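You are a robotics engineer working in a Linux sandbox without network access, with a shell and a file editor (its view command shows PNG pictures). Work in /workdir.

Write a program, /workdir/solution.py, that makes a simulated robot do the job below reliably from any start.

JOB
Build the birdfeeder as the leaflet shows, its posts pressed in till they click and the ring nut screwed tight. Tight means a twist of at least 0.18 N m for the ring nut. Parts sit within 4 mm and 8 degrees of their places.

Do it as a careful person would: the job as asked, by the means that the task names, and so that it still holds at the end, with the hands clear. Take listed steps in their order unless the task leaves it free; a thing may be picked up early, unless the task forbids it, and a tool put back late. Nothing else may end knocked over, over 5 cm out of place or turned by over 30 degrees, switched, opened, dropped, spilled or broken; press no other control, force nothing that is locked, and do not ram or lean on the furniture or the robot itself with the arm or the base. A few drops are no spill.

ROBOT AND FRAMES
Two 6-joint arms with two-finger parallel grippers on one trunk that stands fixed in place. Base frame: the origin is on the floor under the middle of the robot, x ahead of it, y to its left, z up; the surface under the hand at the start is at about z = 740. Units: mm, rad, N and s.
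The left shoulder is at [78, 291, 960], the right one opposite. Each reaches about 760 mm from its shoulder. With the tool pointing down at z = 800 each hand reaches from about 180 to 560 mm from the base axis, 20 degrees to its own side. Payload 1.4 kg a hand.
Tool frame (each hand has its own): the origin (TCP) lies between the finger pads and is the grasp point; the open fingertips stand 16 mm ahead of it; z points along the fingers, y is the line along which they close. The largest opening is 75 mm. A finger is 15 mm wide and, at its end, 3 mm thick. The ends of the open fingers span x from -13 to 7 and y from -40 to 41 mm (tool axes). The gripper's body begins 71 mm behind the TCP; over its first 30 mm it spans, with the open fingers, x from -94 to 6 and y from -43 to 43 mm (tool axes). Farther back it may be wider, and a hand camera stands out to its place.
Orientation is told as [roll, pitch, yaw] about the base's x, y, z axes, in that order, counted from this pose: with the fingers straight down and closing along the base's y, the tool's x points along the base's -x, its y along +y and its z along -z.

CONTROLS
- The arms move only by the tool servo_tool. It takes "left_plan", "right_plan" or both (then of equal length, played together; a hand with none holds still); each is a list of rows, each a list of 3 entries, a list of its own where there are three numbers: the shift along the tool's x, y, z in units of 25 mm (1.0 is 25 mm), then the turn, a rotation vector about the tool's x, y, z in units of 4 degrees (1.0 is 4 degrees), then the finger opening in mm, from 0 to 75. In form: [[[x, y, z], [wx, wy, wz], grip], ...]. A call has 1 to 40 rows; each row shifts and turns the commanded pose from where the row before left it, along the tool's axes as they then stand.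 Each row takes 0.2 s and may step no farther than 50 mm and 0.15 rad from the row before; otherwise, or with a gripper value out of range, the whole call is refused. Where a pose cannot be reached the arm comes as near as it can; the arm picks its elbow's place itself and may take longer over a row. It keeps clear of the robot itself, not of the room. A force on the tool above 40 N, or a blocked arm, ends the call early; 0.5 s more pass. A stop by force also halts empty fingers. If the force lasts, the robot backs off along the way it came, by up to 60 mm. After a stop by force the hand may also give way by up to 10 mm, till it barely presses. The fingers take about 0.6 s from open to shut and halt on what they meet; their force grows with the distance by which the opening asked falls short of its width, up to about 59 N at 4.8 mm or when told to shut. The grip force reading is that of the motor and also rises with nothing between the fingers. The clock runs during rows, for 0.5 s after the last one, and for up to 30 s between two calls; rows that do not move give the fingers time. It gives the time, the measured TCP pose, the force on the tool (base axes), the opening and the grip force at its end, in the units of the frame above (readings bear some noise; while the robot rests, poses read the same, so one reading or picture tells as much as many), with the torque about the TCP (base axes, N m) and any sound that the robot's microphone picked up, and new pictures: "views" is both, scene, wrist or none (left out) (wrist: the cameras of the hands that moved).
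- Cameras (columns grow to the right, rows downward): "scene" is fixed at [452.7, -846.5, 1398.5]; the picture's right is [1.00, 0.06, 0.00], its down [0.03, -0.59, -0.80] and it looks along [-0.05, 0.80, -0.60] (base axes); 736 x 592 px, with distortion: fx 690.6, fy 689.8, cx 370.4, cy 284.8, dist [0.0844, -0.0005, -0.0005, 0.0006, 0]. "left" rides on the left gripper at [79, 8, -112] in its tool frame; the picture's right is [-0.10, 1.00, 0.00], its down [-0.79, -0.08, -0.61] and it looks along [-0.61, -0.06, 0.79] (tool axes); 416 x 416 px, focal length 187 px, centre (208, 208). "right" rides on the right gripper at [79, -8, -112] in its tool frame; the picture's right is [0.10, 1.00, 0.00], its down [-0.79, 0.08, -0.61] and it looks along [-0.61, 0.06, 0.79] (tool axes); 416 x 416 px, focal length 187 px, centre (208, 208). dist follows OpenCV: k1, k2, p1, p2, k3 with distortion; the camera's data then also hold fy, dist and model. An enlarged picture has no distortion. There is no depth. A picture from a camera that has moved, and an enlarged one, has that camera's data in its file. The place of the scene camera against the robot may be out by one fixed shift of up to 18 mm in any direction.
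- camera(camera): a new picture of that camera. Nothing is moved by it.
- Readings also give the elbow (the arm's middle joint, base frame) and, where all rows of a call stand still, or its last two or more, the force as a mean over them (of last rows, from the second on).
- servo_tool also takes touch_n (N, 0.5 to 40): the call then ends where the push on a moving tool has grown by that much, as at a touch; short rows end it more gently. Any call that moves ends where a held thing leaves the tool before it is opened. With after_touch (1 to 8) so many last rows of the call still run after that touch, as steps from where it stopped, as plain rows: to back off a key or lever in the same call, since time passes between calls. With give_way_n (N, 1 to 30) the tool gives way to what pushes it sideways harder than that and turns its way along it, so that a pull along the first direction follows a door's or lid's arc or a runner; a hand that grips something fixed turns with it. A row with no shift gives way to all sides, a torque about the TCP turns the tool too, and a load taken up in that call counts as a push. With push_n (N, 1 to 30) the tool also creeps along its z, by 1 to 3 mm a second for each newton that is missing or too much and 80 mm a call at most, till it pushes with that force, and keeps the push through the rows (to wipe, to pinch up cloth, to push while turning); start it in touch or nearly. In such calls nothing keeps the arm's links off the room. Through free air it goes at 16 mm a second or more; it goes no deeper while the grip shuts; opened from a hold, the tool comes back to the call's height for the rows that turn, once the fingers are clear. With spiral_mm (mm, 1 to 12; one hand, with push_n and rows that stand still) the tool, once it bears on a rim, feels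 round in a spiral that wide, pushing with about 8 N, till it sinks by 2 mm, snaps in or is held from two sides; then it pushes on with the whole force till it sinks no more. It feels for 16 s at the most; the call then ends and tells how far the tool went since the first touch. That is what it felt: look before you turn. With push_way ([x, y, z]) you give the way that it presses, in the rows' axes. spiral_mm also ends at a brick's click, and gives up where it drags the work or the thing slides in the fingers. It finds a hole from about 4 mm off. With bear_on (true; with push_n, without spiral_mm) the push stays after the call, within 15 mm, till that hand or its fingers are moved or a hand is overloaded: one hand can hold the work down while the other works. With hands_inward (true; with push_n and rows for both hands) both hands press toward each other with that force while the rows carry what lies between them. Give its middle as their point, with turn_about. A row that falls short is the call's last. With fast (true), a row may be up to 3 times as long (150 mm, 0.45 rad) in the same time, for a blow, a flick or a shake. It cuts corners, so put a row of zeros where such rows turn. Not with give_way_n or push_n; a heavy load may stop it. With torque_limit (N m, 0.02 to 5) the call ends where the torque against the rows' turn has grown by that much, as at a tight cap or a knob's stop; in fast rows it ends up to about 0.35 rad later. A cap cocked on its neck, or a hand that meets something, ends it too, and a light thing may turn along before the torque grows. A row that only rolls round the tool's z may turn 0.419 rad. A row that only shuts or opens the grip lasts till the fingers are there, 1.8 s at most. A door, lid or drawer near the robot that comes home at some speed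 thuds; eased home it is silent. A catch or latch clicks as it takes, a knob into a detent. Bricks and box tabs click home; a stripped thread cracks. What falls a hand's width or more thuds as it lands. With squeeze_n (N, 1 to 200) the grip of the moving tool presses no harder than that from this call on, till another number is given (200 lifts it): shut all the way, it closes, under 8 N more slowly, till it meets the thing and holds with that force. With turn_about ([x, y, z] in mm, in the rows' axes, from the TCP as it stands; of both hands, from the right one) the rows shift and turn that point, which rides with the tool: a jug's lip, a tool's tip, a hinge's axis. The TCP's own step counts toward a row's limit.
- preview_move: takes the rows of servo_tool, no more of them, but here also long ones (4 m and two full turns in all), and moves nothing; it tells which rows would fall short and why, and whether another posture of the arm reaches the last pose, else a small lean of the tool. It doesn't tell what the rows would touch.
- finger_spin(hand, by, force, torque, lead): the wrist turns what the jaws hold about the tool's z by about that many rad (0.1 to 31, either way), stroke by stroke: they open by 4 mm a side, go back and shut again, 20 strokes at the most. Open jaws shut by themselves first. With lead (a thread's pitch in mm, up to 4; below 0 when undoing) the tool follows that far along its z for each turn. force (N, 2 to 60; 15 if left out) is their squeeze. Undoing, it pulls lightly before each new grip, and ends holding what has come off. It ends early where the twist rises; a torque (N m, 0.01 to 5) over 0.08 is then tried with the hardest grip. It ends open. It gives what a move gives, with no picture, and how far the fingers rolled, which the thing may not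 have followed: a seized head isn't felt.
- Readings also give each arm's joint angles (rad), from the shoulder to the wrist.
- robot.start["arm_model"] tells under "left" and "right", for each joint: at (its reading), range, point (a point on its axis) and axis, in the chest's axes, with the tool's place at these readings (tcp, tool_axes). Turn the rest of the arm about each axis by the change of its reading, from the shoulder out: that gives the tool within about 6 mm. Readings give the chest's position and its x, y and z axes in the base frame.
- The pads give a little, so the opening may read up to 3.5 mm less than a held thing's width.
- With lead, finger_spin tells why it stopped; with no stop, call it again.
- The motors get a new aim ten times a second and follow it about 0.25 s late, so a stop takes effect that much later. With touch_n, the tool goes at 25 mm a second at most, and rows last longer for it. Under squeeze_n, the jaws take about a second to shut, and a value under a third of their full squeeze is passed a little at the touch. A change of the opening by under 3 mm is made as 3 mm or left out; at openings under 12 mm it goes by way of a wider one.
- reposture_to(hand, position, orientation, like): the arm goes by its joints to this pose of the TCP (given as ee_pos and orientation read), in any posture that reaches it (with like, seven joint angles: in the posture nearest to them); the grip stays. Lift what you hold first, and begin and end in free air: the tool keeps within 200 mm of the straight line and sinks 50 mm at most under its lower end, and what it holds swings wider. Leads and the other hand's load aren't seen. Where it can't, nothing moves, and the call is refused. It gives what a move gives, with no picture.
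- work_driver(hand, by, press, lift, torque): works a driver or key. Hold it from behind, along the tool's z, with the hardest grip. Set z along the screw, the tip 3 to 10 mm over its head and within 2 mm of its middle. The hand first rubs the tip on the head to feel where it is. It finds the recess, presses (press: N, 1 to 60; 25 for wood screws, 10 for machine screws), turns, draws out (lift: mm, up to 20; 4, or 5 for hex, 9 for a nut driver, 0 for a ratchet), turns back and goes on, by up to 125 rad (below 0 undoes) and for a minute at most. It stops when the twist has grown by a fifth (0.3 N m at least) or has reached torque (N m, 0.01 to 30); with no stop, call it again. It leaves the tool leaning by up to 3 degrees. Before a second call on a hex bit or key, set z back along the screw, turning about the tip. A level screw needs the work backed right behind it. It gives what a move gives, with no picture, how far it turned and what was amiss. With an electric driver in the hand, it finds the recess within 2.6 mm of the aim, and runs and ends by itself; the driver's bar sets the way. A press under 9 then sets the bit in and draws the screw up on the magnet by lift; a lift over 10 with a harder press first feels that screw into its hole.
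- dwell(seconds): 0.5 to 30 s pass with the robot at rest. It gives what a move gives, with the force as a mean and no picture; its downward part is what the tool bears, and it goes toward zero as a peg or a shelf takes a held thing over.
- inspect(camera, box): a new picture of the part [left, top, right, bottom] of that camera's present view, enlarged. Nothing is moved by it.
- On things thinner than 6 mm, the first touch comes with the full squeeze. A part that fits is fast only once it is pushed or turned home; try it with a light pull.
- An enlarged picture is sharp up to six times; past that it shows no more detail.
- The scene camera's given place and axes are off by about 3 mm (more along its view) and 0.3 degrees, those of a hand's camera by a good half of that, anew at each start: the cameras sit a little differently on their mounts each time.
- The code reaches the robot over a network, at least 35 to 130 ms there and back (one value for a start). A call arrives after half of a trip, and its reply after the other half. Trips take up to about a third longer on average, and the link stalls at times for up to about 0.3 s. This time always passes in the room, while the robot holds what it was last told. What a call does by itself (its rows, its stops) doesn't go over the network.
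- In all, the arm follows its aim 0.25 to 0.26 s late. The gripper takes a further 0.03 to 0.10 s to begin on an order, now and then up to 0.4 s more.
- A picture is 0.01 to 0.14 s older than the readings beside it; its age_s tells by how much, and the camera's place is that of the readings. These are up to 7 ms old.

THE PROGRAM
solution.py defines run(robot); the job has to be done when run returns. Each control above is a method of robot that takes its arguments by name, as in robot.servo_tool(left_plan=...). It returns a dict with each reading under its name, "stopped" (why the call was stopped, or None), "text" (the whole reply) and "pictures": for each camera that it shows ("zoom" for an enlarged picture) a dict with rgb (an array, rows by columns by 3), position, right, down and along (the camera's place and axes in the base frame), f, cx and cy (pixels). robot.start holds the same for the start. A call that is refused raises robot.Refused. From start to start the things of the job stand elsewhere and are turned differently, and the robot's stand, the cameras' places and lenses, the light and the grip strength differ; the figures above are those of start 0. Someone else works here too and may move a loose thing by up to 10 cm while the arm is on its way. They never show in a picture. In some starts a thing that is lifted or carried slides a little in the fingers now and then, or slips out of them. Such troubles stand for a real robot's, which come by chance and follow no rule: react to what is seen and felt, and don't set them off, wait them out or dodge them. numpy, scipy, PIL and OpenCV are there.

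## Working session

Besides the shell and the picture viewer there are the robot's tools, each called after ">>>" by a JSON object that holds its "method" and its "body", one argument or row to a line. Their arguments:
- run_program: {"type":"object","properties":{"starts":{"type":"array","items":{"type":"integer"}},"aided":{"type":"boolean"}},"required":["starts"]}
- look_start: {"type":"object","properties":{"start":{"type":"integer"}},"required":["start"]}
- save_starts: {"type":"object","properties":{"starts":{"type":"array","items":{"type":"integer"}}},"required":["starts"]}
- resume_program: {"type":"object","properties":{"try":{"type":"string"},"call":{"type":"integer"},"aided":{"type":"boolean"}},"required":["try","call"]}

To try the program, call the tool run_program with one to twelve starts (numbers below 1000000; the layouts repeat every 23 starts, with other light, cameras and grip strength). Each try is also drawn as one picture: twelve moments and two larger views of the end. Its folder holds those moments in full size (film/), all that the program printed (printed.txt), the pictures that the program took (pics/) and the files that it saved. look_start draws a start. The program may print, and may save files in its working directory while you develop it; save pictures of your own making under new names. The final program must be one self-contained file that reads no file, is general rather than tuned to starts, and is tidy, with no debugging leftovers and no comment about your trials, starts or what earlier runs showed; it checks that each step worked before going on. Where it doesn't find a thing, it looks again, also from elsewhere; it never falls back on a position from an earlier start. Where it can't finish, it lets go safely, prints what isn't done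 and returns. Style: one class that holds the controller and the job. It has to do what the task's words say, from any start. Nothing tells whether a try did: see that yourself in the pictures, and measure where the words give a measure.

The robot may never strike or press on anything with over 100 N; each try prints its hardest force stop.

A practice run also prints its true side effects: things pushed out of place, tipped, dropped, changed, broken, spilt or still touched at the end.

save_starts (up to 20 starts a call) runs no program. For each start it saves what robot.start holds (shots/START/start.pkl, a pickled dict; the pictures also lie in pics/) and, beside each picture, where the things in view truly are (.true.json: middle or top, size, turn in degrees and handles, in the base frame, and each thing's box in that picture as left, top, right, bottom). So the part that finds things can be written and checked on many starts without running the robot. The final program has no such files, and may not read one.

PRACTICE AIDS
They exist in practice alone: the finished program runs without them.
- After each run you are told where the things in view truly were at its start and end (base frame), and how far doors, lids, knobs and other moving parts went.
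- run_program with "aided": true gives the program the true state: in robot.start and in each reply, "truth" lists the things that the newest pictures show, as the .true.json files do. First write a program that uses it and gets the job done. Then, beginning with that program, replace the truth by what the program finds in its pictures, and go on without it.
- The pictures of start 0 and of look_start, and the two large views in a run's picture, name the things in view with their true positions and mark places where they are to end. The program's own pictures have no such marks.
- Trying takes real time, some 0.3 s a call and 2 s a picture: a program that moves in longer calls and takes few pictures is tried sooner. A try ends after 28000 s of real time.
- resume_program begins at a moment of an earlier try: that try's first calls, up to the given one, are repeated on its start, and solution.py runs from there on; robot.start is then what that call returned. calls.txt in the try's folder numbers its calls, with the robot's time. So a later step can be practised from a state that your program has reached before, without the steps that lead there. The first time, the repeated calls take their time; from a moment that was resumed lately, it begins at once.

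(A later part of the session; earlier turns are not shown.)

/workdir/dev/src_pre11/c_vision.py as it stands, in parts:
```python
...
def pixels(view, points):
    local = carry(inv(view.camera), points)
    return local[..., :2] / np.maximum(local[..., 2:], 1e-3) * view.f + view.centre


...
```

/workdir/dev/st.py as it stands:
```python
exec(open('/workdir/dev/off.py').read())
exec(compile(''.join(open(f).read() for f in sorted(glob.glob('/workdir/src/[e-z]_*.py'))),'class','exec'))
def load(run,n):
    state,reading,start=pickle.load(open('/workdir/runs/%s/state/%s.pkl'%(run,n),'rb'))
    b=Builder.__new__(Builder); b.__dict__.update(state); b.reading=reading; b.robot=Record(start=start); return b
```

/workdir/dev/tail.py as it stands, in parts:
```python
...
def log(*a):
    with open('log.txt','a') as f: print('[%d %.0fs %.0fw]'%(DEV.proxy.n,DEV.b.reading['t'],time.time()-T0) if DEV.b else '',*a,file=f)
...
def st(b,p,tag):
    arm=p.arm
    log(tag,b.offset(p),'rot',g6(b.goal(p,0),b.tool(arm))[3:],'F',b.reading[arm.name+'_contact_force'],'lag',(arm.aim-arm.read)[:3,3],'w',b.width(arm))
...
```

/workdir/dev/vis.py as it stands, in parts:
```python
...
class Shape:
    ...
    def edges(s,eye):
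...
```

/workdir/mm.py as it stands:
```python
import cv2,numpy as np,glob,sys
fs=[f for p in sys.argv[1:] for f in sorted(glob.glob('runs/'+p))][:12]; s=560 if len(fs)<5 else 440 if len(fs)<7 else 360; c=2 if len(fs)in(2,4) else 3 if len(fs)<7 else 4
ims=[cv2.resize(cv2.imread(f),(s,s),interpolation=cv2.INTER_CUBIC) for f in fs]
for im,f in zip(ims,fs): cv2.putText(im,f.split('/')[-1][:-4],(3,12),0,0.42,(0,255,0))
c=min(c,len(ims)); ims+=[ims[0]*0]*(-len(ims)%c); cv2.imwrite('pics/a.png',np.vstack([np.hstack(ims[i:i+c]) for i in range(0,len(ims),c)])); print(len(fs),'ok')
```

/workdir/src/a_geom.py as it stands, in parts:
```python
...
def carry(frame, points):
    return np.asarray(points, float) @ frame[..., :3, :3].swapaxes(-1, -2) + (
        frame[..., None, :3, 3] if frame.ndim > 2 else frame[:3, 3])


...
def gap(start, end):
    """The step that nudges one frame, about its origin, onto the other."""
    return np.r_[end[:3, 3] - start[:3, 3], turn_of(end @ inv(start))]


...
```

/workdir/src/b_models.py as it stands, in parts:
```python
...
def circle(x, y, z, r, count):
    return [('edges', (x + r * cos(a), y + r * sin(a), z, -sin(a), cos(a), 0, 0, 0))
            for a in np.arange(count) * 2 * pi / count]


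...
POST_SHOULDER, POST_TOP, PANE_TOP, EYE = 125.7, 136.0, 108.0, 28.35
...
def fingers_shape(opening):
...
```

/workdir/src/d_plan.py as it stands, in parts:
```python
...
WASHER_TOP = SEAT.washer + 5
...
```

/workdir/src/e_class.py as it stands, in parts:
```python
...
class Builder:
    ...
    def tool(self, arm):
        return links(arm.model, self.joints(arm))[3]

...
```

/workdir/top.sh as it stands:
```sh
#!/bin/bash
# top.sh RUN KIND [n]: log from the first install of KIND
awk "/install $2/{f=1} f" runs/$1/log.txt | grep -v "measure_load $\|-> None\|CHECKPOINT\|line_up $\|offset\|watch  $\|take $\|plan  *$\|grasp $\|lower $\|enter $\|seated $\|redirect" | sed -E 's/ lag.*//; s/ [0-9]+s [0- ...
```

```bash
cd /workdir && cat dev/off.py | head -60; cat > /tmp/s5.py <<'E'
exec(open('/workdir/dev/st.py').read())
import sys
for run,n,name in (('049_start4',919,'left'),('049_start0',0,'left'),('049_start2',0,''),('049_start8',0,''),('049_start9',0,''),('049_start10',0,'')):
    idx=[int(l.split()[0]) for l in open('/workdir/runs/%s/state/index.txt'%run)]
    b=load(run,idx[-1])
    L=open('/workdir/runs/%s/log.txt'%run).read()
    name=L.split('nut_height ')[1].split()[0]; n0=int(L.split('nut_height ')[0].split('\n')[-1][1:].split()[0])
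    arm=[a for a in b.arms if a.name==name][0]
    print(run,name)
    for f in sorted(glob.glob('/workdir/runs/%s/v/*fit_feeder_capped*pkl'%run)):
        k=int(f.split('/')[-1][:4])
        if n0<=k<n0+75:
            d=pickle.load(open(f,'rb')); tool=d['camera']@inv(arm.mount)
            ring=carry(d['pose'],(0,0,WASHER_TOP+EYE+4))
            print('  ',k,np.round(carry(inv(tool),ring),1),'tool z',np.round(tool[:3,2],2),'y',np.round(tool[:3,1],2))
E
python3 /tmp/s5.py
```

```text
import sys,json,glob,time,pickle
for f in sorted(glob.glob('/workdir/src/[a-d]_*.py')): exec(compile(open(f).read(),f,'exec'))
SIDE={'left':1,'right':-1}
np.set_printoptions(precision=2,suppress=True,linewidth=170)
def truth(k):
    T={}
    for f in sorted(glob.glob(f'/workdir/shots/{k}/pics/*.true.json')):
        for t in json.load(open(f))['things']: T[(t['name'],tuple(t['centre']))]=t
    return from_truth(T.values())
def from_truth(L):
    W=[]
    for t in L:
        kind=t['name'].split()[-1]; x,y,_=t['centre']; a=radians(t['yaw'])
        if kind=='post':
            rack=shift(x,y,TABLE)@about(2,a+pi/2)@shift(0,-105); W.append(('rack',rack))
            for kk in RACK_PLACES: W+=[(kk,rack@p) for p in RACK_PLACES[kk]]
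        elif kind!='pane' and kind in SHAPES: W.append((kind,shift(x,y,TABLE)@about(2,a)))
    return W
def ty(T):
    z=T[:3,2]; y=T[:3,1]; yaw=np.arctan2(-y[0],y[1]); return '%d/%d'%(np.degrees(yaw),np.degrees(np.arctan2(z[0]*cos(yaw)+z[1]*sin(yaw),-z[2])))
def draw(v,items,scale=2,obstacles=()):
    im=cv2.resize(v.rgb[...,::-1],None,fx=scale,fy=scale,interpolation=cv2.INTER_CUBIC)
    for sh,T in items:
        P,uv,n=samples(v,sh,T,obstacles)
        if not len(P): continue
        d,w=nearest_edges(v,uv,n,2)
        for p,dd,ww in zip((uv+0.5)*scale-0.5,d,w):
            cv2.circle(im,tuple(np.round(p*16).astype(int).tolist()),18,(255,255,0) if abs(dd)<1.2 and ww>0.2 else (255,0,255),-1,cv2.LINE_AA,4)
    return im
def campose(p):
    T=np.eye(4); T[:3,:3]=Rotation.from_matrix(np.array([p['right'],p['down'],p['along']],float).T).as_matrix(); T[:3,3]=p['position']; return T
def toolpose(r,h):
    T=np.eye(4); T[:3,:3]=Rotation.from_euler('xyz',r[h+'_orientation']).as_matrix(); T[:3,3]=r[h+'_ee_pos']; return T@about(1,pi)
sys.path.insert(0,'/workdir'); from mont import mont
NOB=np.zeros((0,4))
def start_views(k):
    s=pickle.load(open(f'/workdir/shots/{k}/start.pkl','rb')); out=[]
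    for h in SIDE:
        p=s['pictures'][h]; v=view_of(p,campose(p),placed_balls(toolpose(s,h),hand_balls(SIDE[h],75))); v.hand=h; v.mount=inv(toolpose(s,h))@v.camera; v.k=k
        v.truth=json.load(open(f'/workdir/shots/{k}/pics/000_{h}.true.json'))['things']; out.append(v)
    return out
SHOTS=sorted(int(f.split('/')[-1]) for f in glob.glob('/workdir/shots/*'))
def bundle(fn,par,obs,free=None,iters=3,reach=2.5,spread=(50,50,50,30,30,30),sd=5):
    """obs: list of [views,T]; refines dims and poses"""
    par=dict(par); keys=free or list(par); p0=np.array([par[k] for k in keys],float); T0=[o[1] for o in obs]; Wp=1/np.r_[spread[:3],radians(spread[3:])]
    for it in range(iters):
        sh=fn(**par); data=[]
        for k,(vs,T) in enumerate(obs):
            for v in vs:
                P,uv,n=samples(v,sh,T)
                if len(P)<3: continue
                allp=outline(sh,carry(inv(T),v.camera[:3,3]))[0]; idx=norm(P[:,None]-allp,axis=2).argmin(1)
                d,w=nearest_edges(v,uv,n,reach); data.append((k,v,idx,uv+d[:,None]*n,n,w))
        def res(p,xs):
            s=fn(**{**par,**dict(zip(keys,p))}); out=[]
            for k,v,idx,tg,n,w in data:
                T=nudged(obs[k][1],xs[k],obs[k][1][:3,3]); P=outline(s,carry(inv(T),v.camera[:3,3]))[0][idx]
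                out.append(((tg-pixels(v,carry(T,P)))*n).sum(1))
            return np.concatenate(out)
        p=np.array([par[k] for k in keys],float); xs=np.zeros((len(obs),6)); W=np.concatenate([d[5] for d in data]); own=np.concatenate([[d[0]]*len(d[2]) for d in data])
049_start4 left
   936 [ 6.  -2.8  8.7] tool z [ 0.64  0.63 -0.44] y [-0.7   0.71  0.01]
   967 [ 2.8 -1.8  7.5] tool z [ 0.65  0.63 -0.43] y [-0.7   0.72 -0.  ]
   973 [ 3.5 -2.1  8.1] tool z [ 0.64  0.64 -0.43] y [-0.7   0.71  0.  ]
   979 [ 2.4 -2.3  8.9] tool z [ 0.64  0.63 -0.43] y [-0.7   0.71  0.  ]
   985 [ 4.1 -3.6  9.8] tool z [ 0.64  0.64 -0.43] y [-0.7   0.71 -0.  ]
   991 [ 2.8 -6.4  9.7] tool z [ 0.64  0.64 -0.43] y [-0.71  0.71 -0.01]
   997 [ 1.6 -5.7 10.2] tool z [ 0.64  0.64 -0.43] y [-0.71  0.71 -0.  ]
   1003 [ 1.1 -9.1 11. ] tool z [ 0.64  0.64 -0.43] y [-0.7   0.71 -0.  ]
   1009 [  1.7 -10.6   7.6] tool z [ 0.64  0.64 -0.43] y [-0.7   0.71 -0.  ]
049_start0 left
   1135 [ 6.8 -0.7  8.4] tool z [ 0.69  0.58 -0.43] y [-0.64  0.77  0.02]
   1166 [ 3.9 -1.6  6.6] tool z [ 0.69  0.58 -0.43] y [-0.64  0.77  0.02]
   1172 [ 2.4 -3.1  7.5] tool z [ 0.69  0.58 -0.43] y [-0.64  0.77  0.01]
   1178 [ 2.4 -2.6  7.4] tool z [ 0.69  0.58 -0.42] y [-0.64  0.77  0.01]
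   1184 [ 0.2 -3.4  7.3] tool z [ 0.69  0.58 -0.42] y [-0.64  0.77  0.01]
   1190 [ 2.2 -3.8  6.8] tool z [ 0.69  0.58 -0.42] y [-0.64  0.77  0.02]
   1196 [ 0.5 -4.4  7.9] tool z [ 0.69  0.58 -0.43] y [-0.64  0.77  0.01]
   1202 [ 1.8 -5.8  8.2] tool z [ 0.69  0.59 -0.43] y [-0.64  0.77  0.01]
   1208 [ 1.9 -4.7  6.3] tool z [ 0.69  0.59 -0.42] y [-0.64  0.77  0.01]
049_start2 left
   1136 [3.3 1.6 9.1] tool z [ 0.52  0.63 -0.58] y [-0.76  0.64  0.01]
   1169 [ 2.8  0.3 10.1] tool z [ 0.53  0.63 -0.58] y [-0.76  0.65  0.  ]
   1175 [ 3.4 -0.6  8.8] tool z [ 0.52  0.63 -0.58] y [-0.77  0.64  0.01]
   1181 [ 3.8 -0.3  8.7] tool z [ 0.52  0.62 -0.58] y [-0.76  0.64  0.  ]
   1187 [4.2 1.7 8.2] tool z [ 0.52  0.63 -0.58] y [-0.76  0.65  0.01]
   1193 [ 3.  -2.1  9.3] tool z [ 0.52  0.62 -0.58] y [-0.77  0.64  0.  ]
   1199 [ 3.7 -1.6  7.9] tool z [ 0.52  0.62 -0.58] y [-0.76  0.64  0.  ]
   1205 [ 3.8 -0.5  8.2] tool z [ 0.52  0.62 -0.58] y [-0.77  0.64  0.  ]
049_start8 left
   990 [-1.2 -2.1 20. ] tool z [ 0.73  0.52 -0.46] y [-0.57  0.82  0.02]
   1022 [ 0.2 -1.7 21.1] tool z [ 0.73  0.5  -0.46] y [-0.57  0.82  0.  ]
   1028 [-1.  -3.3 21.7] tool z [ 0.73  0.51 -0.46] y [-0.57  0.82  0.  ]
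   1034 [-1.1 -3.5 21.5] tool z [ 0.73  0.51 -0.46] y [-0.57  0.82  0.  ]
   1040 [-1.1 -3.  19.8] tool z [ 0.73  0.51 -0.45] y [-0.57  0.82  0.01]
   1046 [-1.6 -4.2 21.1] tool z [ 0.73  0.51 -0.46] y [-0.57  0.82  0.  ]
   1052 [-1.1 -4.6 20.4] tool z [ 0.73  0.51 -0.46] y [-0.57  0.82  0.  ]
   1058 [-1.7 -3.  20.5] tool z [ 0.73  0.51 -0.46] y [-0.57  0.82  0.01]
049_start9 right
   1104 [ 3.1 -3.1  8.3] tool z [-0.16  0.89 -0.43] y [-0.98 -0.18  0.01]
   1135 [ 1.2 -2.1  6.6] tool z [-0.16  0.89 -0.42] y [-0.99 -0.17  0.01]
   1141 [ 1.  -2.7  7.1] tool z [-0.16  0.89 -0.42] y [-0.99 -0.17  0.01]
   1147 [ 1.7 -3.2  5.7] tool z [-0.16  0.89 -0.43] y [-0.99 -0.17  0.01]
   1153 [ 1.5 -2.2  5.9] tool z [-0.16  0.89 -0.43] y [-0.99 -0.17  0.01]
   1159 [ 1.6 -2.4  4.9] tool z [-0.16  0.89 -0.43] y [-0.98 -0.17  0.01]
   1165 [ 1.5 -2.5  4. ] tool z [-0.16  0.89 -0.43] y [-0.99 -0.17  0.01]
   1171 [ 0.8 -2.2  5. ] tool z [-0.15  0.89 -0.43] y [-0.99 -0.17  0.01]
   1177 [ 0.1 -1.8  4.1] tool z [-0.16  0.89 -0.43] y [-0.98 -0.17  0.01]
049_start10 right
   994 [0.7 0.8 8.4] tool z [-0.45  0.78 -0.44] y [-0.87 -0.49  0.01]
   1026 [2.1 0.7 5.7] tool z [-0.45  0.78 -0.44] y [-0.87 -0.5   0.  ]
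   1032 [0.4 1.1 7.9] tool z [-0.44  0.78 -0.44] y [-0.87 -0.49  0.  ]
   1038 [0.1 0.4 8.2] tool z [-0.45  0.78 -0.44] y [-0.87 -0.49  0.01]
   1044 [-0.6 -0.1  8.3] tool z [-0.45  0.78 -0.44] y [-0.87 -0.49  0.01]
   1050 [-0.9  0.9  8. ] tool z [-0.45  0.78 -0.44] y [-0.87 -0.49  0.01]
   1056 [-2.2 -0.3  8. ] tool z [-0.44  0.78 -0.44] y [-0.87 -0.49  0.01]
   1062 [-2.3  0.7  7.3] tool z [-0.45  0.78 -0.44] y [-0.87 -0.49  0.01]
```

```bash
cd /workdir && cat > /tmp/s6.py <<'E'
exec(open('/workdir/dev/st.py').read())
ims=[]
for run,k in (('049_start4',973),('049_start0',1172),('049_start2',1175),('049_start8',1028),('049_start9',1141),('049_start10',1032)):
    idx=[int(l.split()[0]) for l in open('/workdir/runs/%s/state/index.txt'%run)]
    b=load(run,idx[-1])
    L=open('/workdir/runs/%s/log.txt'%run).read()
    name=L.split('nut_height ')[1].split()[0]
    arm=[a for a in b.arms if a.name==name][0]
    f=glob.glob('/workdir/runs/%s/v/%04d*fit_feeder_capped*pkl'%(run,k))[0]
    d=pickle.load(open(f,'rb')); tool=d['camera']@inv(arm.mount)
    im=cv2.imdecode(d['png'],1)[...,::-1].copy(); v=Record(camera=d['camera'],f=d['f'],centre=d['centre'])
    P=fingers_shape(50).edges[:,:3]
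    for p in pixels(v,carry(tool,P)): cv2.circle(im,tuple(np.int32(p).tolist()),2,(0,0,255),-1)
    print(run,np.round(gap(arm.told_mount,arm.mount)*(1,1,1,57,57,57),1),np.round(gap(arm.told_mount,arm.first_mount)*(1,1,1,57,57,57),1),im.shape)
    ims.append(cv2.resize(im,(440,440)))
cv2.imwrite('/workdir/pics/a.png',np.vstack([np.hstack(ims[:3]),np.hstack(ims[3:])]))
E
python3 /tmp/s6.py && echo ok
```

```text
049_start4 [ 0.5 -0.8 -2.9 -0.2  0.2  0. ] [ 0.1 -0.4 -2.4 -0.  -0.   0. ] (416, 416, 3)
049_start0 [-3.8  0.6  1.1 -0.1  0.1  0. ] [-3.   1.1  1.2  0.  -0.  -0. ] (416, 416, 3)
049_start2 [ 1.2 -0.  -3.   0.   0.   0.1] [ 1.7  0.5 -3.4  0.  -0.  -0. ] (416, 416, 3)
049_start8 [ 0.2  0.9 -1.4  0.   0.2  0. ] [ 0.2  1.1 -1.2  0.  -0.  -0. ] (416, 416, 3)
049_start9 [-1.5  0.9  2.   0.1  0.1 -0. ] [-1.7  0.7  2.5  0.  -0.  -0. ] (416, 416, 3)
049_start10 [-3.5  0.3  0.2  0.   0.   0. ] [-3.5  0.4  0.4 -0.  -0.   0. ] (416, 416, 3)
ok
```

View /workdir/pics/a.png

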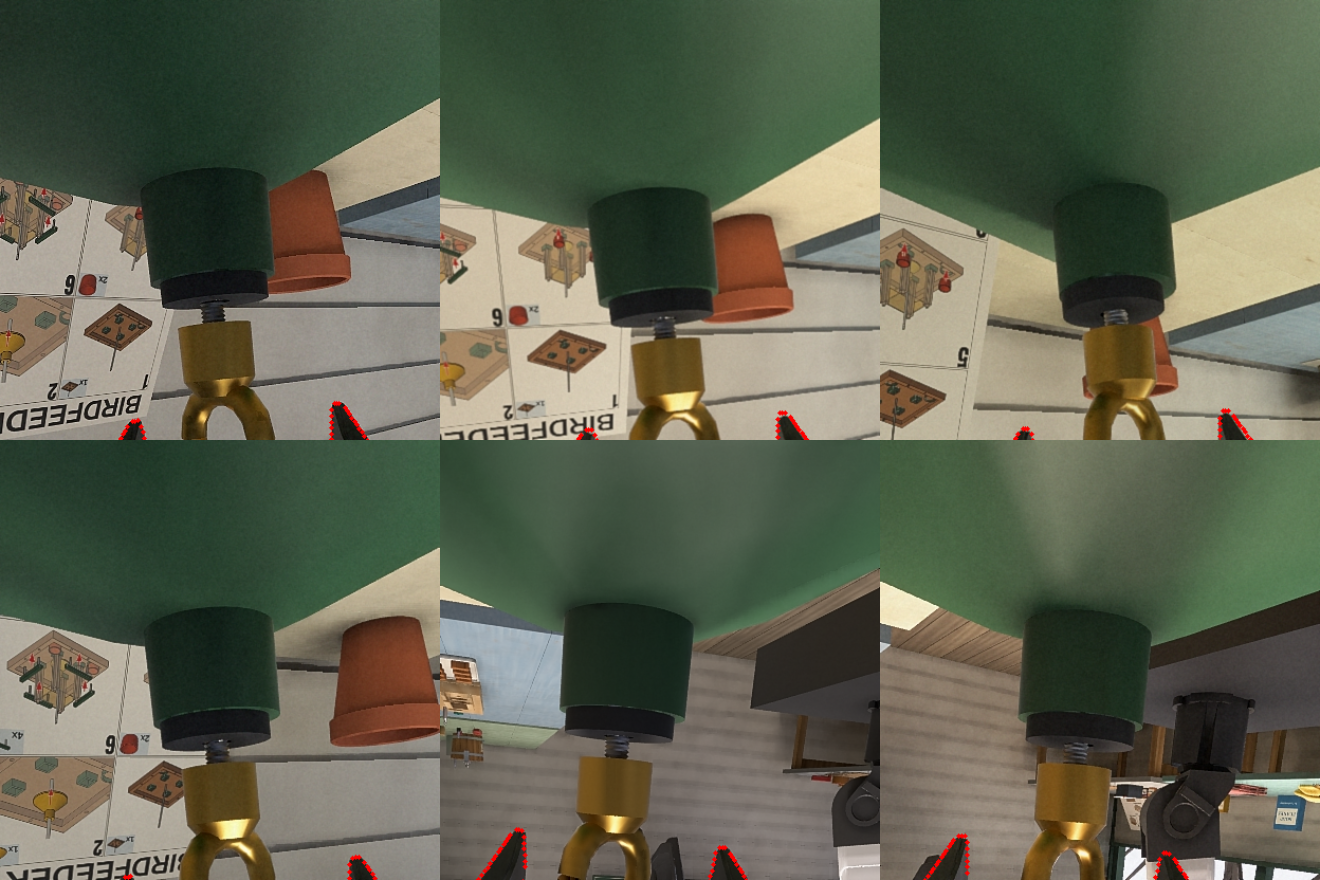

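```bash
cd /workdir && ./top.sh 049_start5 roof 75 150
```

```text
[704] install roof
[704] search ['base', 'rack', 'roof'] 
[704] plan roof
[704] plan left v9.7 [683.5 392.6] 11/45/0 -> [0. 0.] -40/44/0 rel 0.0 grip [-2.6 2.7 63.7]
[707] fit measure roof q0.8 142 [-2.3 0.2 -1.9 -0.0 0.2 0.2]
[710] fit measure roof q0.8 150 [0.0 -0.1 -1.8 -0.0 -0.0 0.]
[712] fit measure roof q0.8 150 [-0.0 0.3 -2.1 -0.0 -0.0 -0.0]
[717] held 29.3 [-0.3 0. -0.7 -0. 0. 0.]
[723] fit fit_feeder base q0.8 144 [1.6 1.4 0.6 0.1 -0.0 0.2]
[723] eye [-119.8 -251.3 222.3] 64/49/0
[724] fit fit_feeder base q0.0 0 [0. 0. 0. 0. -0. -0.]
[725] fit fit_feeder base q0.8 147 [-0.1 0.0 0.0 0. 0.0 0.0]
[725] seen None [3.7 1.9 96.5] rot [1.4 1.9 0.8] F [0.6, -0.2, -1.2]
[726] step<line_up [0.7 -0.6 90.9] rot [0.1 0.1 0.2] F [5.0, -2.8, -0.1]
[727] fit fit_feeder base q0.0 0 [0. 0. 0. 0. -0. 0.]
[728] fit fit_feeder base q0.8 144 [0.0 -0.0 0. -0. -0. -0.]
[728] seen None [1.6 0.6 90.2] rot [0.4 0.1 0.3] F [5.0, -2.8, -0.1]
[729] step<enter [-0.2 -1.6 85.4] rot [0.3 -0.0 -0.1] F [1.5, -0.7, 0.2]
[730] fit fit_feeder base q0.0 0 [0. 0. 0. -0. 0. 0.]
[731] fit fit_feeder base q0.8 141 [-0.0 -0.0 0. -0. 0. -0.0]
[731] seen None [0.4 -0.2 85.7] rot [0.2 -0.1 -0.2] F [1.5, -0.7, 0.2]
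[732] glide<enter [-0.1 -0.4 66.6] rot [0.4 -0.0 -0.2] F [2.2, -1.5, -0.1]
[733] glide<reach [1.0 -0.7 -0.2] rot [0.7 0.5 0.3] F [-0.3, 0.1, 2.3]
[733] let_go base
[737] fit seated roof q0.9 119 [0.6 2.9 -1.2 0.5 -0.1 0.2]
[737] -> True
[737] install washer
[737] search ['base', 'rack', 'washer'] 
[737] plan washer
[737] plan left v8.9 [267.7 104.5] -90/24/0 -> [0. 0.] -40/23/0 rel 0.0 grip [-0.0 2.5 18.5]
[740] fit measure washer q0.9 79 [-0.0 -0.7 -0.2 -0.0 0.1 -0.]
[743] fit measure washer q0.9 80 [1.3 0.8 -0.1 0. -0.0 0.]
[745] fit measure washer q0.9 80 [-0.1 -0.0 -0.3 -0. -0.0 0.]
[748] held 24.7 [0.8 -0. -2.3 -0. -0. -0.]
[752] fit fit_feeder crown q0.8 172 [2. 5.9 -0.9 0.6 -0.1 0.6]
[754] fit fit_feeder crown q0.7 110 [1.3 -1.0 1.2 0.0 -0.1 -0.3]
[754] eye [-251.7 -72.2 30.3] -15/73/0
[755] fit fit_feeder crown q0.7 94 [-0.1 0.1 0.2 0.0 -0.0 -0.0]
[756] fit fit_feeder crown q0.7 64 [0.0 0.1 0.0 -0.0 -0.0 0.]
[756] seen None [-13.4 -8.5 25.8] rot [-0.6 -0.0 -0.7] F [-3.8, 0.7, -1.6]
[757] step<line_up [0.9 0.4 22.3] rot [0.2 0.7 0.3] F [5.0, -3.5, 1.5]
[758] fit fit_feeder crown q0.7 69 [0.4 -0.1 0.2 0.0 -0.0 0.0]
[759] fit fit_feeder crown q0.8 70 [0.5 -0.0 -0.1 -0.0 -0.0 0.]
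[759] seen None [-8.1 -6.9 25.9] rot [-0.4 -0.0 0.2] F [5.0, -3.5, 1.5]
[760] step<enter [0.4 -1.1 17.5] rot [-0.1 -0.1 0.4] F [4.1, -2.8, 1.8]
[761] fit fit_feeder crown q0.5 40 [2.0 -1.5 -0.0 0.0 -0.0 0.0]
[762] fit fit_feeder crown q0.7 66 [0.3 -0.1 -0.1 -0.0 -0.0 0.]
[762] seen None [-3.2 -3.9 30.3] rot [-0.6 -0.2 0.2] F [4.1, -2.8, 1.8]
[763] step<enter [-1.9 -1.0 20.1] rot [-0.1 0.1 0.1] F [2.2, -0.9, 0.7]
[764] fit fit_feeder crown q0.3 31 [-0.5 -2.0 -0.5 -0.0 0.0 -0.1]
[764] measure_load RAISED the feeder is not where it had been
[764] enter RAISED the feeder is not where it had been
[764] install RAISED the feeder is not where it had been
[766] TROUBLE the feeder is not where it had been []
[767] glide<reach [-2.9 -2.5 52.7] rot [0.1 0.3 0.5] F [-4.3, 2.0, -3.5]
[767] install washer
[767] find_base right
[768] strayed base
[768] search ['base'] 
[769] scan right ['base']
[771] identify base no s0.4/0.3 q0.1 18 [323.7 -20.8 736.6 2.8 -4.7 -118.5]
[772] scan right ['base']
[774] scan right ['base']
[776] identify base OK s0.4/0.4 q0.9 147 [430.6 69.4 738.2 0. 0.1 4.8]
[776] -> True
[776] -> True
[779] fit fit_feeder crown q0.7 165 [-0.8 -1.3 0.4 0.1 0.0 -0.1]
[781] fit fit_feeder crown q0.8 148 [0.9 2.5 0.2 0. -0.1 0.3]
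[781] eye [-70.5 -296.2 82.4] 44/61/0
[782] fit fit_feeder crown q0.3 41 [0.1 -0.3 0.2 -0. -0.1 0.0]
[782] measure_load RAISED the feeder is not where it had been
[782] line_up RAISED the feeder is not where it had been
[782] line_up RAISED the feeder is not where it had been
[782] install RAISED the feeder is not where it had been
[784] TROUBLE the feeder is not where it had been []
```

```bash
cd /workdir && ./top.sh 049_start6 roof 75 150
```

```text
[789] install roof
[789] search ['base', 'rack', 'roof'] 
[789] plan roof
[789] plan left v10.2 [592.6 343.8] -14/35/0 -> [0. 0.] -29/34/0 rel 0.0 grip [-2.7 1.6 64.6]
[792] fit measure roof q0.8 148 [-3.3 1.9 0.2 -0.3 0.1 0.1]
[795] fit measure roof q0.8 140 [0.0 -0.1 0. -0.0 0.0 -0.0]
[799] held 28.7 [0.3 -0. 0.5 0. 0. -0.]
[805] fit fit_feeder base q0.8 65 [0.8 1.5 0. -0.1 -0.2 0.5]
[805] eye [-145.9 -208.4 151.6] 54/61/0
[806] fit fit_feeder base q1.0 7 [0. -0.4 0.1 -0.0 0. 0.0]
[807] fit fit_feeder base q0.8 74 [-0.0 -0.4 0. -0. 0.0 0.0]
[807] seen None [-1.1 -4.1 90.5] rot [-0.2 0.4 1.7] F [5.3, -4.3, 1.7]
[808] step<line_up [1.6 -0.6 90.3] rot [0.0 -0.0 0.0] F [7.0, -5.9, 1.9]
[809] fit fit_feeder base q0.7 19 [-5.2 -6.1 1.3 -0.1 0.0 0.0]
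[810] fit fit_feeder base q0.9 76 [0.0 -0.1 -0. -0. 0. 0.]
[810] seen None [0.8 -1.5 91.2] rot [-0.4 -0.1 0.3] F [7.0, -5.9, 1.9]
[811] step<enter [-0.5 0.0 84.8] rot [-0.4 -0.1 -0.0] F [-0.4, 1.5, -3.3]
[812] fit fit_feeder base q0.4 13 [-6.8 -8.7 1.9 -0.2 0.1 0.1]
[813] fit fit_feeder base q0.8 59 [-0.0 -0.2 -0. -0.0 -0. -0.0]
[813] seen None [-0.4 0.3 86.2] rot [-0.7 -0.2 0.2] F [-0.4, 1.5, -3.3]
[814] reply {'stopped': "stopped in row 4 (left hand): the force on the tool changed by as much as was asked; the commanded pose now lies on the row's
[814] glide<enter [0.2 0.0 80.3] rot [-1.2 -0.7 0.2] F [-5.5, 3.5, -4.1]
[816] fit fit_feeder base q0.7 14 [-0.1 -10. 2.4 -0.2 0.0 0.2]
[817] fit fit_feeder base q0.9 66 [0.1 0.0 0. -0. -0.0 -0.0]
[817] seen None [-2.4 5.1 87.2] rot [-1.6 -0.7 -0.3] F [6.1, -4.9, -0.3]
[818] step<enter [-1.5 0.1 84.3] rot [-0.5 -0.2 -0.1] F [6.6, -4.3, 1.9]
[819] fit fit_feeder base q0.4 13 [-7.0 -11.5 2.7 -0.2 0.1 0.1]
[820] fit fit_feeder base q0.9 59 [-0.0 -0.1 -0. -0. 0. 0.]
[820] seen None [-2.1 1.2 84.9] rot [-0.4 -0.3 -0.0] F [6.6, -4.3, 1.9]
[821] step<enter [-0.1 -0.2 83.5] rot [-0.2 0.0 -0.0] F [6.4, -4.6, 0.4]
[822] fit fit_feeder base q0.4 13 [-3.9 -11.3 3.0 -0.2 0.0 0.3]
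[823] fit fit_feeder base q0.8 58 [0.0 -0.0 -0. 0. 0. 0.0]
[823] seen None [0.4 0.8 83.5] rot [-0.0 0.1 0.1] F [6.4, -4.6, 0.4]
[824] reply {'stopped': "stopped in row 4 (left hand): the force on the tool changed by as much as was asked; the commanded pose now lies on the row's
[824] glide<enter [0.1 0.7 79.2] rot [-0.7 -0.6 0.0] F [-5.2, 3.7, -3.3]
[826] fit fit_feeder base q0.5 17 [-8.3 -10.9 2.4 -0.2 0.1 0.1]
[827] fit fit_feeder base q0.8 55 [0.0 0.0 0. 0. 0. -0.0]
[827] seen None [0.7 1.5 83.3] rot [0.2 0.3 0.3] F [4.0, -3.3, 0.7]
[828] step<enter [0.2 -0.4 82.8] rot [-0.1 -0.2 -0.0] F [5.9, -4.9, 1.7]
[829] fit fit_feeder base q0.5 18 [-6.2 -10.9 2.7 -0.2 0.1 0.2]
[830] fit fit_feeder base q0.9 57 [-0.0 0.0 0. 0. 0. 0.0]
[830] seen None [0.2 0.1 83.5] rot [0.0 -0.1 0.1] F [5.9, -4.9, 1.7]
[831] reply {'stopped': "stopped in row 4 (left hand): the force on the tool changed by as much as was asked; the commanded pose now lies on the row's
[831] glide<enter [-0.2 0.4 79.3] rot [-0.5 -0.8 0.1] F [-5.6, 4.1, -4.4]
[833] fit fit_feeder base q0.3 13 [-6.5 -11.0 2.7 -0.2 0.1 0.2]
[834] fit fit_feeder base q0.8 57 [-0.0 -0.2 -0. -0. 0. -0.]
[834] seen None [0.1 0.1 84.1] rot [0.2 -0.0 0.1] F [7.5, -6.7, 2.6]
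[835] reply {'stopped': "stopped in row 4 (left hand): the force on the tool changed by as much as was asked; the commanded pose now lies on the row's
[835] glide<enter [0.2 -0.0 79.2] rot [-0.3 -0.5 0.0] F [-5.1, 3.3, -4.4]
[837] fit fit_feeder base q0.5 18 [-7.6 -11.4 2.7 -0.2 0.1 0.1]
[838] fit fit_feeder base q0.8 53 [-0.1 -0.0 -0. -0. 0. 0.0]
[838] seen None [-0.1 0.3 83.8] rot [0.2 0.0 0.2] F [6.2, -4.8, 0.4]
[839] reply {'stopped': "stopped in row 4 (left hand): the force on the tool changed by as much as was asked; the commanded pose now lies on the row's
[839] glide<enter [-0.3 0.6 79.6] rot [-0.3 -0.6 0.1] F [-5.6, 3.5, -4.2]
[841] fit fit_feeder base q0.5 16 [-5.8 -11.4 2.9 -0.2 0.1 0.2]
[842] fit fit_feeder base q0.8 57 [-0.1 0.0 -0. 0. 0. -0.0]
[842] seen None [-0.6 0.0 84.5] rot [0.1 -0.0 0.2] F [5.7, -4.4, 1.1]
[843] reply {'stopped': "stopped in row 4 (left hand): the force on the tool changed by as much as was asked; the commanded pose now lies on the row's
[843] glide<enter [0.5 0.9 79.7] rot [-0.3 -0.6 0.2] F [-4.6, 4.3, -2.5]
[845] fit fit_feeder base q0.5 15 [-5.9 -11.1 2.7 -0.2 0.1 0.2]
[846] fit fit_feeder base q0.8 55 [-0.2 0.0 -0. 0. 0.0 0.0]
[846] seen None [-0.2 0.3 83.9] rot [0.3 0.0 0.4] F [2.9, -3.2, -0.4]
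[847] reply {'stopped': "stopped in row 4 (left hand): the force on the tool changed by as much as was asked; the commanded pose now lies on the row's
[847] glide<enter [-0.7 -0.3 79.3] rot [-0.3 -0.7 0.3] F [-5.6, 3.4, -4.3]
[849] fit fit_feeder base q0.4 5 [0.0 0.4 -0.1 0.0 -0. -0.]
[850] fit fit_feeder base q0.8 54 [-0.1 -0.2 -0. 0. 0.0 0.0]
[850] seen None [0.1 1.0 84.5] rot [0.4 0.1 0.4] F [6.1, -5.1, 1.3]
[851] reply {'stopped': "stopped in row 4 (left hand): the force on the tool changed by as much as was asked; the commanded pose now lies on the row's
[851] glide<enter [0.1 -0.1 79.6] rot [-0.1 -0.5 0.3] F [-5.7, 3.0, -5.5]
[853] fit fit_feeder base q0.5 16 [-7.2 -10.5 2.4 -0.2 0.1 0.1]
[854] fit fit_feeder base q0.8 54 [-0.0 0.1 0. 0.0 0.0 0.0]
[854] seen None [0.5 0.8 83.8] rot [0.4 0.1 0.5] F [6.3, -5.2, 1.8]
[855] reply {'stopped': "stopped in row 4 (left hand): the force on the tool changed by as much as was asked; the commanded pose now lies on the row's
[855] glide<enter [1.3 3.3 79.4] rot [0.1 -0.2 0.3] F [-5.0, 3.4, -3.6]
[857] fit fit_feeder base q0.3 7 [-3.9 0.6 -0.7 0.0 0.0 -0.1]
```

```bash
cd /workdir && grep -h "reply" runs/049_start*/log.txt | sed -E 's/^\[[^]]*\] +//; s/row [0-9]+/row N/; s/(left|right) hand/X hand/; s/[0-9]+(\.[0-9]+)? (mm|N)/# \2/g' | cut -c1-330 | sort | uniq -c | sort -rn | head -12; grep -c "touch\|as much as was asked" runs/049_start*/log.txt
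```

```text
     82 reply {'stopped': "stopped in row N (X hand): the force on the tool changed by as much as was asked; the commanded pose now lies on the row's line, as far along as the tool got"} []
     48 reply {'heard': 'snap'} []
      5 reply {'stopped': 'stopped in row N (X hand): the held thing left the tool; the commanded pose is now the measured one'} []
      3 reply {'heard': 'thud'} []
      2 reply {'X hand out of reach, approached as far as the arm can': 'row N (row 3: joint 4 at its end (1 is at the shoulder); short by # mm and 0.0 rad)'} []
      2 reply {'X hand out of reach, approached as far as the arm can': "row N (row 1: the arm can't take that pose from this posture; short by # mm and 0.0 rad)"} []
      1 reply {'stopped': 'stopped in row N (X hand): the torque grew by the amount asked; the commanded pose is now the measured one'} []
      1 reply {'X hand out of reach, approached as far as the arm can': 'row N (row 9: joint 4 at its end (1 is at the shoulder); short by # mm and 0.052 rad)'} []
      1 reply {'X hand out of reach, approached as far as the arm can': 'row N (row 8: joint 4 at its end (1 is at the shoulder); short by # mm and 0.035 rad)'} []
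      1 reply {'X hand out of reach, approached as far as the arm can': 'row N (row 5: joint 4 at its end (1 is at the shoulder); short by # mm and 0.035 rad)'} []
      1 reply {'X hand out of reach, approached as far as the arm can': 'row N (row 2: joint 4 at its end (1 is at the shoulder); short by # mm and 0.052 rad)'} []
      1 reply {'X hand out of reach, approached as far as the arm can': 'row N (row 2: joint 4 at its end (1 is at the shoulder); short by # mm and 0.035 rad)'} []
runs/049_start0/log.txt:9
runs/049_start1/log.txt:1
runs/049_start10/log.txt:2
runs/049_start11/log.txt:7
runs/049_start2/log.txt:2
runs/049_start3/log.txt:12
runs/049_start4/log.txt:6
runs/049_start5/log.txt:1
runs/049_start6/log.txt:19
runs/049_start7/log.txt:5
runs/049_start8/log.txt:9
runs/049_start9/log.txt:9
```

```bash
cd /workdir && python3 mm.py '049_start5/v/075[4-9]*jpg' '049_start5/v/076[1-4]*jpg' '049_start5/v/0782*jpg' && ls runs/049_start5/v | awk '$0>="0754" && $0<="0790"' | grep jpg | tr '\n' ' '
```

```text
9 ok
0754_fit_feeder_crown_0.jpg 0755_fit_feeder_crown_0.jpg 0756_fit_feeder_crown_0.jpg 0758_fit_feeder_crown_0.jpg 0759_fit_feeder_crown_0.jpg 0761_fit_feeder_crown_0.jpg 0762_fit_feeder_crown_0.jpg 0764_fit_feeder_crown_0.jpg 0771_id_base_0.jpg 0776_id_base_0.jpg 0779_fit_feeder_crown_0.jpg 0781_fit_feeder_crown_0.jpg 0782_fit_feeder_crown_0.jpg 0788_id_base_0.jpg 
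```

View /workdir/pics/a.png

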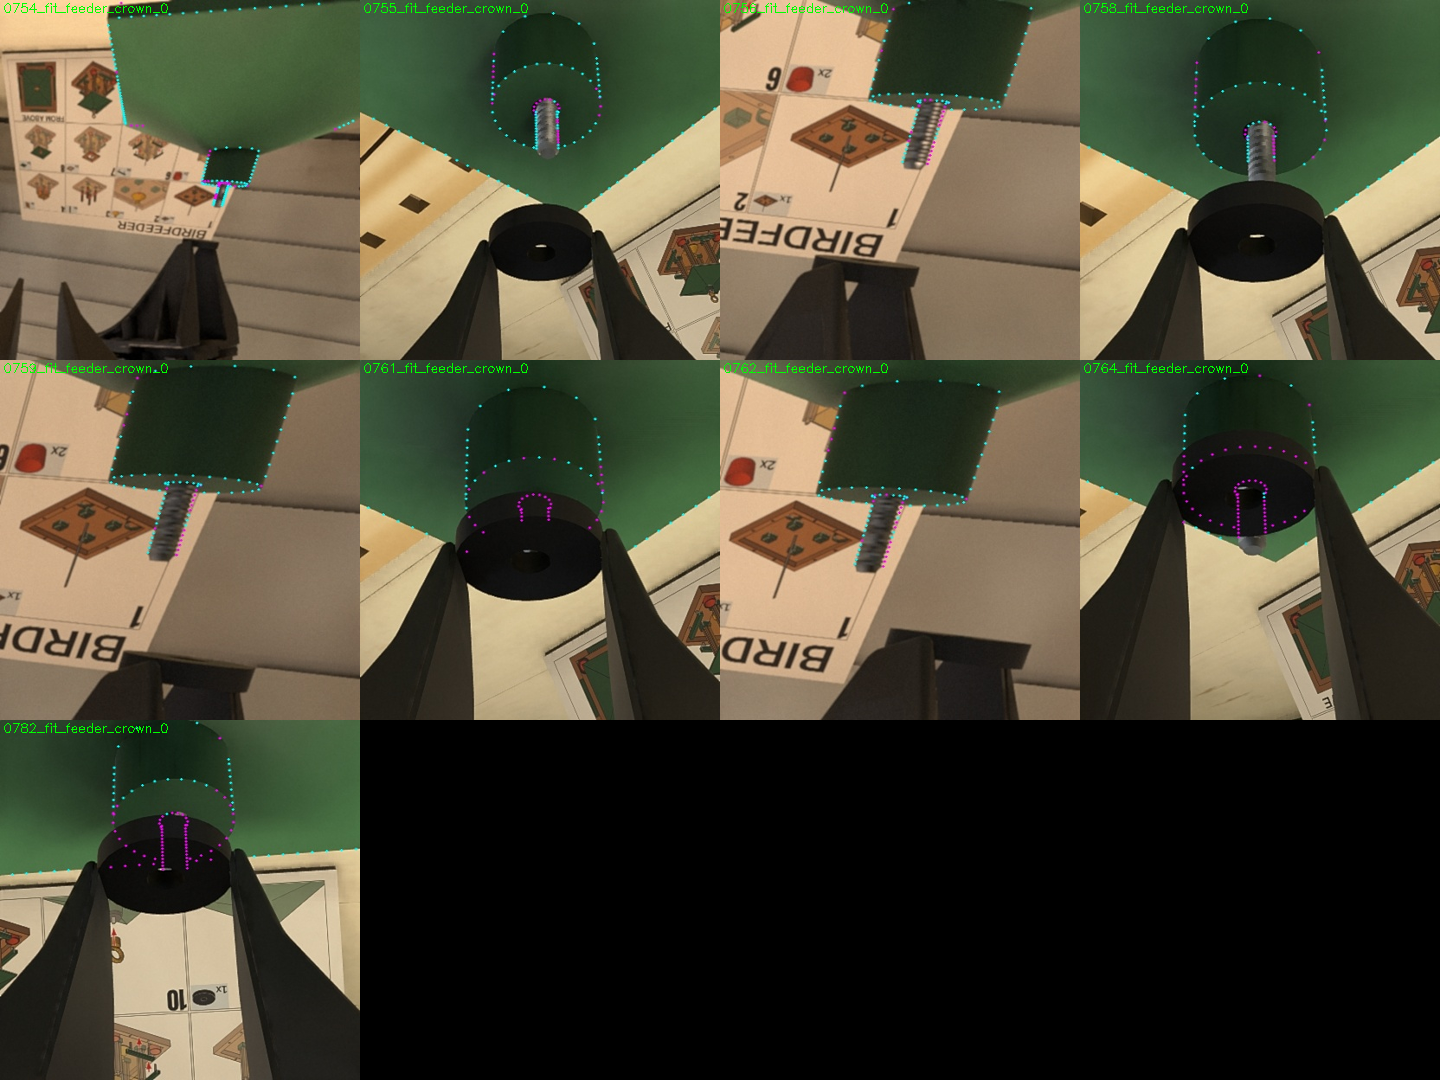

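```bash
cd /workdir && cat dev/replay.py; ls runs/049_start5/state | tr '\n' ' '; ls runs/049_start5/pics | tail -4
```

```text
"""replay stored measure_load views: python3 dev/replay.py RUN kind [first call]"""
exec(open('/workdir/dev/st.py').read())
import re
def g6(a,b):
    g=gap(a,b); return np.r_[g[:3],np.degrees(g[3:])]
def pk(run,n,pat):
    f=sorted(glob.glob('/workdir/runs/%s/v/%04d_%s.pkl'%(run,n,pat)),key=len); return [pickle.load(open(x,'rb')) for x in f]
def sequences(run):
    """each: dict(kind, state, base_seen call, watch call, measures=[(n_own,n_end,old offset,outcome)])"""
    L=open('/workdir/runs/%s/log.txt'%run).read().split('\n'); out=[]; cur=None; kind=None
    for l in L:
        m=re.match(r'\[(\d+) \S+ \S+\] +(.*)',l)
        if not m: continue
        n,t=int(m[1]),m[2]
        if t.startswith('install ') and 'RAISED' not in t: kind=t.split()[1]; cur=None
        if t.strip()=='line_up' and cur is None: cur=dict(kind=kind,ms=[],fits=[],state=None,watch=None); out.append(cur)
        if cur is None: continue
        if t.startswith('fit fit_feeder') and not cur['ms'] and cur['watch'] is None: cur['fits'].append(n)
        if t.startswith('eye '): cur['watch']=n
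        if t.startswith('measure_load') and 'RAISED' not in t: cur['ms'].append(dict(n=n+1,out=''))
        if t.startswith('seen '): cur['ms'][-1].update(end=n,old=np.array(re.search(r'\[(.*?)\]',t)[1].split(),float))
        if t.startswith('glide<enter'): cur['ms'][-1]['out']='try '+re.search(r'\[(.*?)\]',t)[0]
        if t.strip()=='lower' and cur['ms']: cur['ms'][-1]['out']+=' IN'
        if t.startswith('CHECKPOINT') and cur['state'] is None: cur['state']=n
    return [c for c in out if c['ms'] and c['state']]
def replay(run,c,limit=99,show=True):
    b=load(run,c['state']); p=b.task; arm=p.arm; rows=[]
    if arm.load is None: return rows
    p.gauged=False; p.usual=[0.95,0.95]; p.thing.grip=p.grip.copy()
    w=pk(run,c['watch'],'fit_feeder_*')[-1]; p.eye=inv(w['pose'])@w['camera']
    if c['kind']!='roof': b.move(b.base,pk(run,c['fits'][0],'fit_feeder_*')[-1]['pose'])
    for m in c['ms'][:limit]:
        if 'end' not in m: continue
        if c['kind']=='roof':
            o=pk(run,m['end'],'fit_grip_roof_0')[0]; s=pk(run,m['end'],'measure_load_roof_0')[0]
            tool=None
            for mv in pickle.load(open('/workdir/runs/%s/moves.pkl'%run,'rb')):
                if mv['n']<m['n']: r=mv['r']
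            tool=links(arm.model,joints_for(arm.plain,read_pose(r,arm.name)))[3]
            own=loadv(o,tool@o['camera'],placed_balls(tool,o['balls'])); side=loadv(s,balls=s['balls'])
        else:
            o=pk(run,m['n'],'fit_feeder_*')[0]; own=loadv(o,balls=o['balls']); tool=own.camera@inv(arm.mount)
            if m['end']>m['n']: s=pk(run,m['end'],'fit_feeder_*')[0]; side=loadv(s,balls=s['balls'])
            else: p.eye=None
        b.tool=lambda a:tool; b.close_up=lambda a,p:own if a is arm else side; b.debug=None; t=time.time()
        try: b.measure_load(p); err=''
        except RuntimeError as e: err=str(e)
        d=b.debug; off=b.offset(p); a=p.grip[:3,3]; dg=g6(inv(p.grip)@shift(*a),inv(p.thing.grip)@shift(*a))
        rows.append(dict(off=off,old=m['old'],d=d,err=err,dg=dg,out=m['out'],n=m['n']))
        if show: print(run[-7:],c['kind'],m['n'],'new',off.round(1),'old',m['old'].round(1),'G',dg.round(1),err or (d and 'q %.2f/%d %.2f/%d|%.2f/%d %.2f/%d miss %s chi %.0f'%(d.base.quality,d.base.count,d.held.quality,d.held.count,d.placing.quality,d.placing.count,d.seen.quality,d.seen.count,d.miss[:3].round(1),d.chi)),m['out'],'%.1fs'%(time.time()-t))
    return rows
if __name__=='__main__':
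    np.set_printoptions(precision=1,suppress=True,linewidth=200)
    for a in sys.argv[1:]:
        s,kind,*rest=a.split(':'); run='048_start'+s
        for c in sequences(run):
            if c['kind']==kind and (not rest or not rest[0] or c['ms'][0]['n']<=int(rest[0])<=c['ms'][-1]['n']+1): replay(run,c,int(rest[1]) if len(rest)>1 else 99)
125.pkl 146.pkl 156.pkl 178.pkl 190.pkl 212.pkl 237.pkl 259.pkl 281.pkl 303.pkl 317.pkl 340.pkl 349.pkl 374.pkl 383.pkl 404.pkl 422.pkl 444.pkl 459.pkl 480.pkl 492.pkl 514.pkl 526.pkl 549.pkl 558.pkl 581.pkl 596.pkl 619.pkl 631.pkl 653.pkl 662.pkl 686.pkl 704.pkl 728.pkl 737.pkl 759.pkl 764.pkl 782.pkl 800.pkl 822.pkl 824.pkl 845.pkl 850.pkl 871.pkl 883.pkl 898.pkl 914.pkl 930.pkl 946.pkl 962.pkl index.txt 998_right.json
998_right.png
999_zoom.json
999_zoom.png
```

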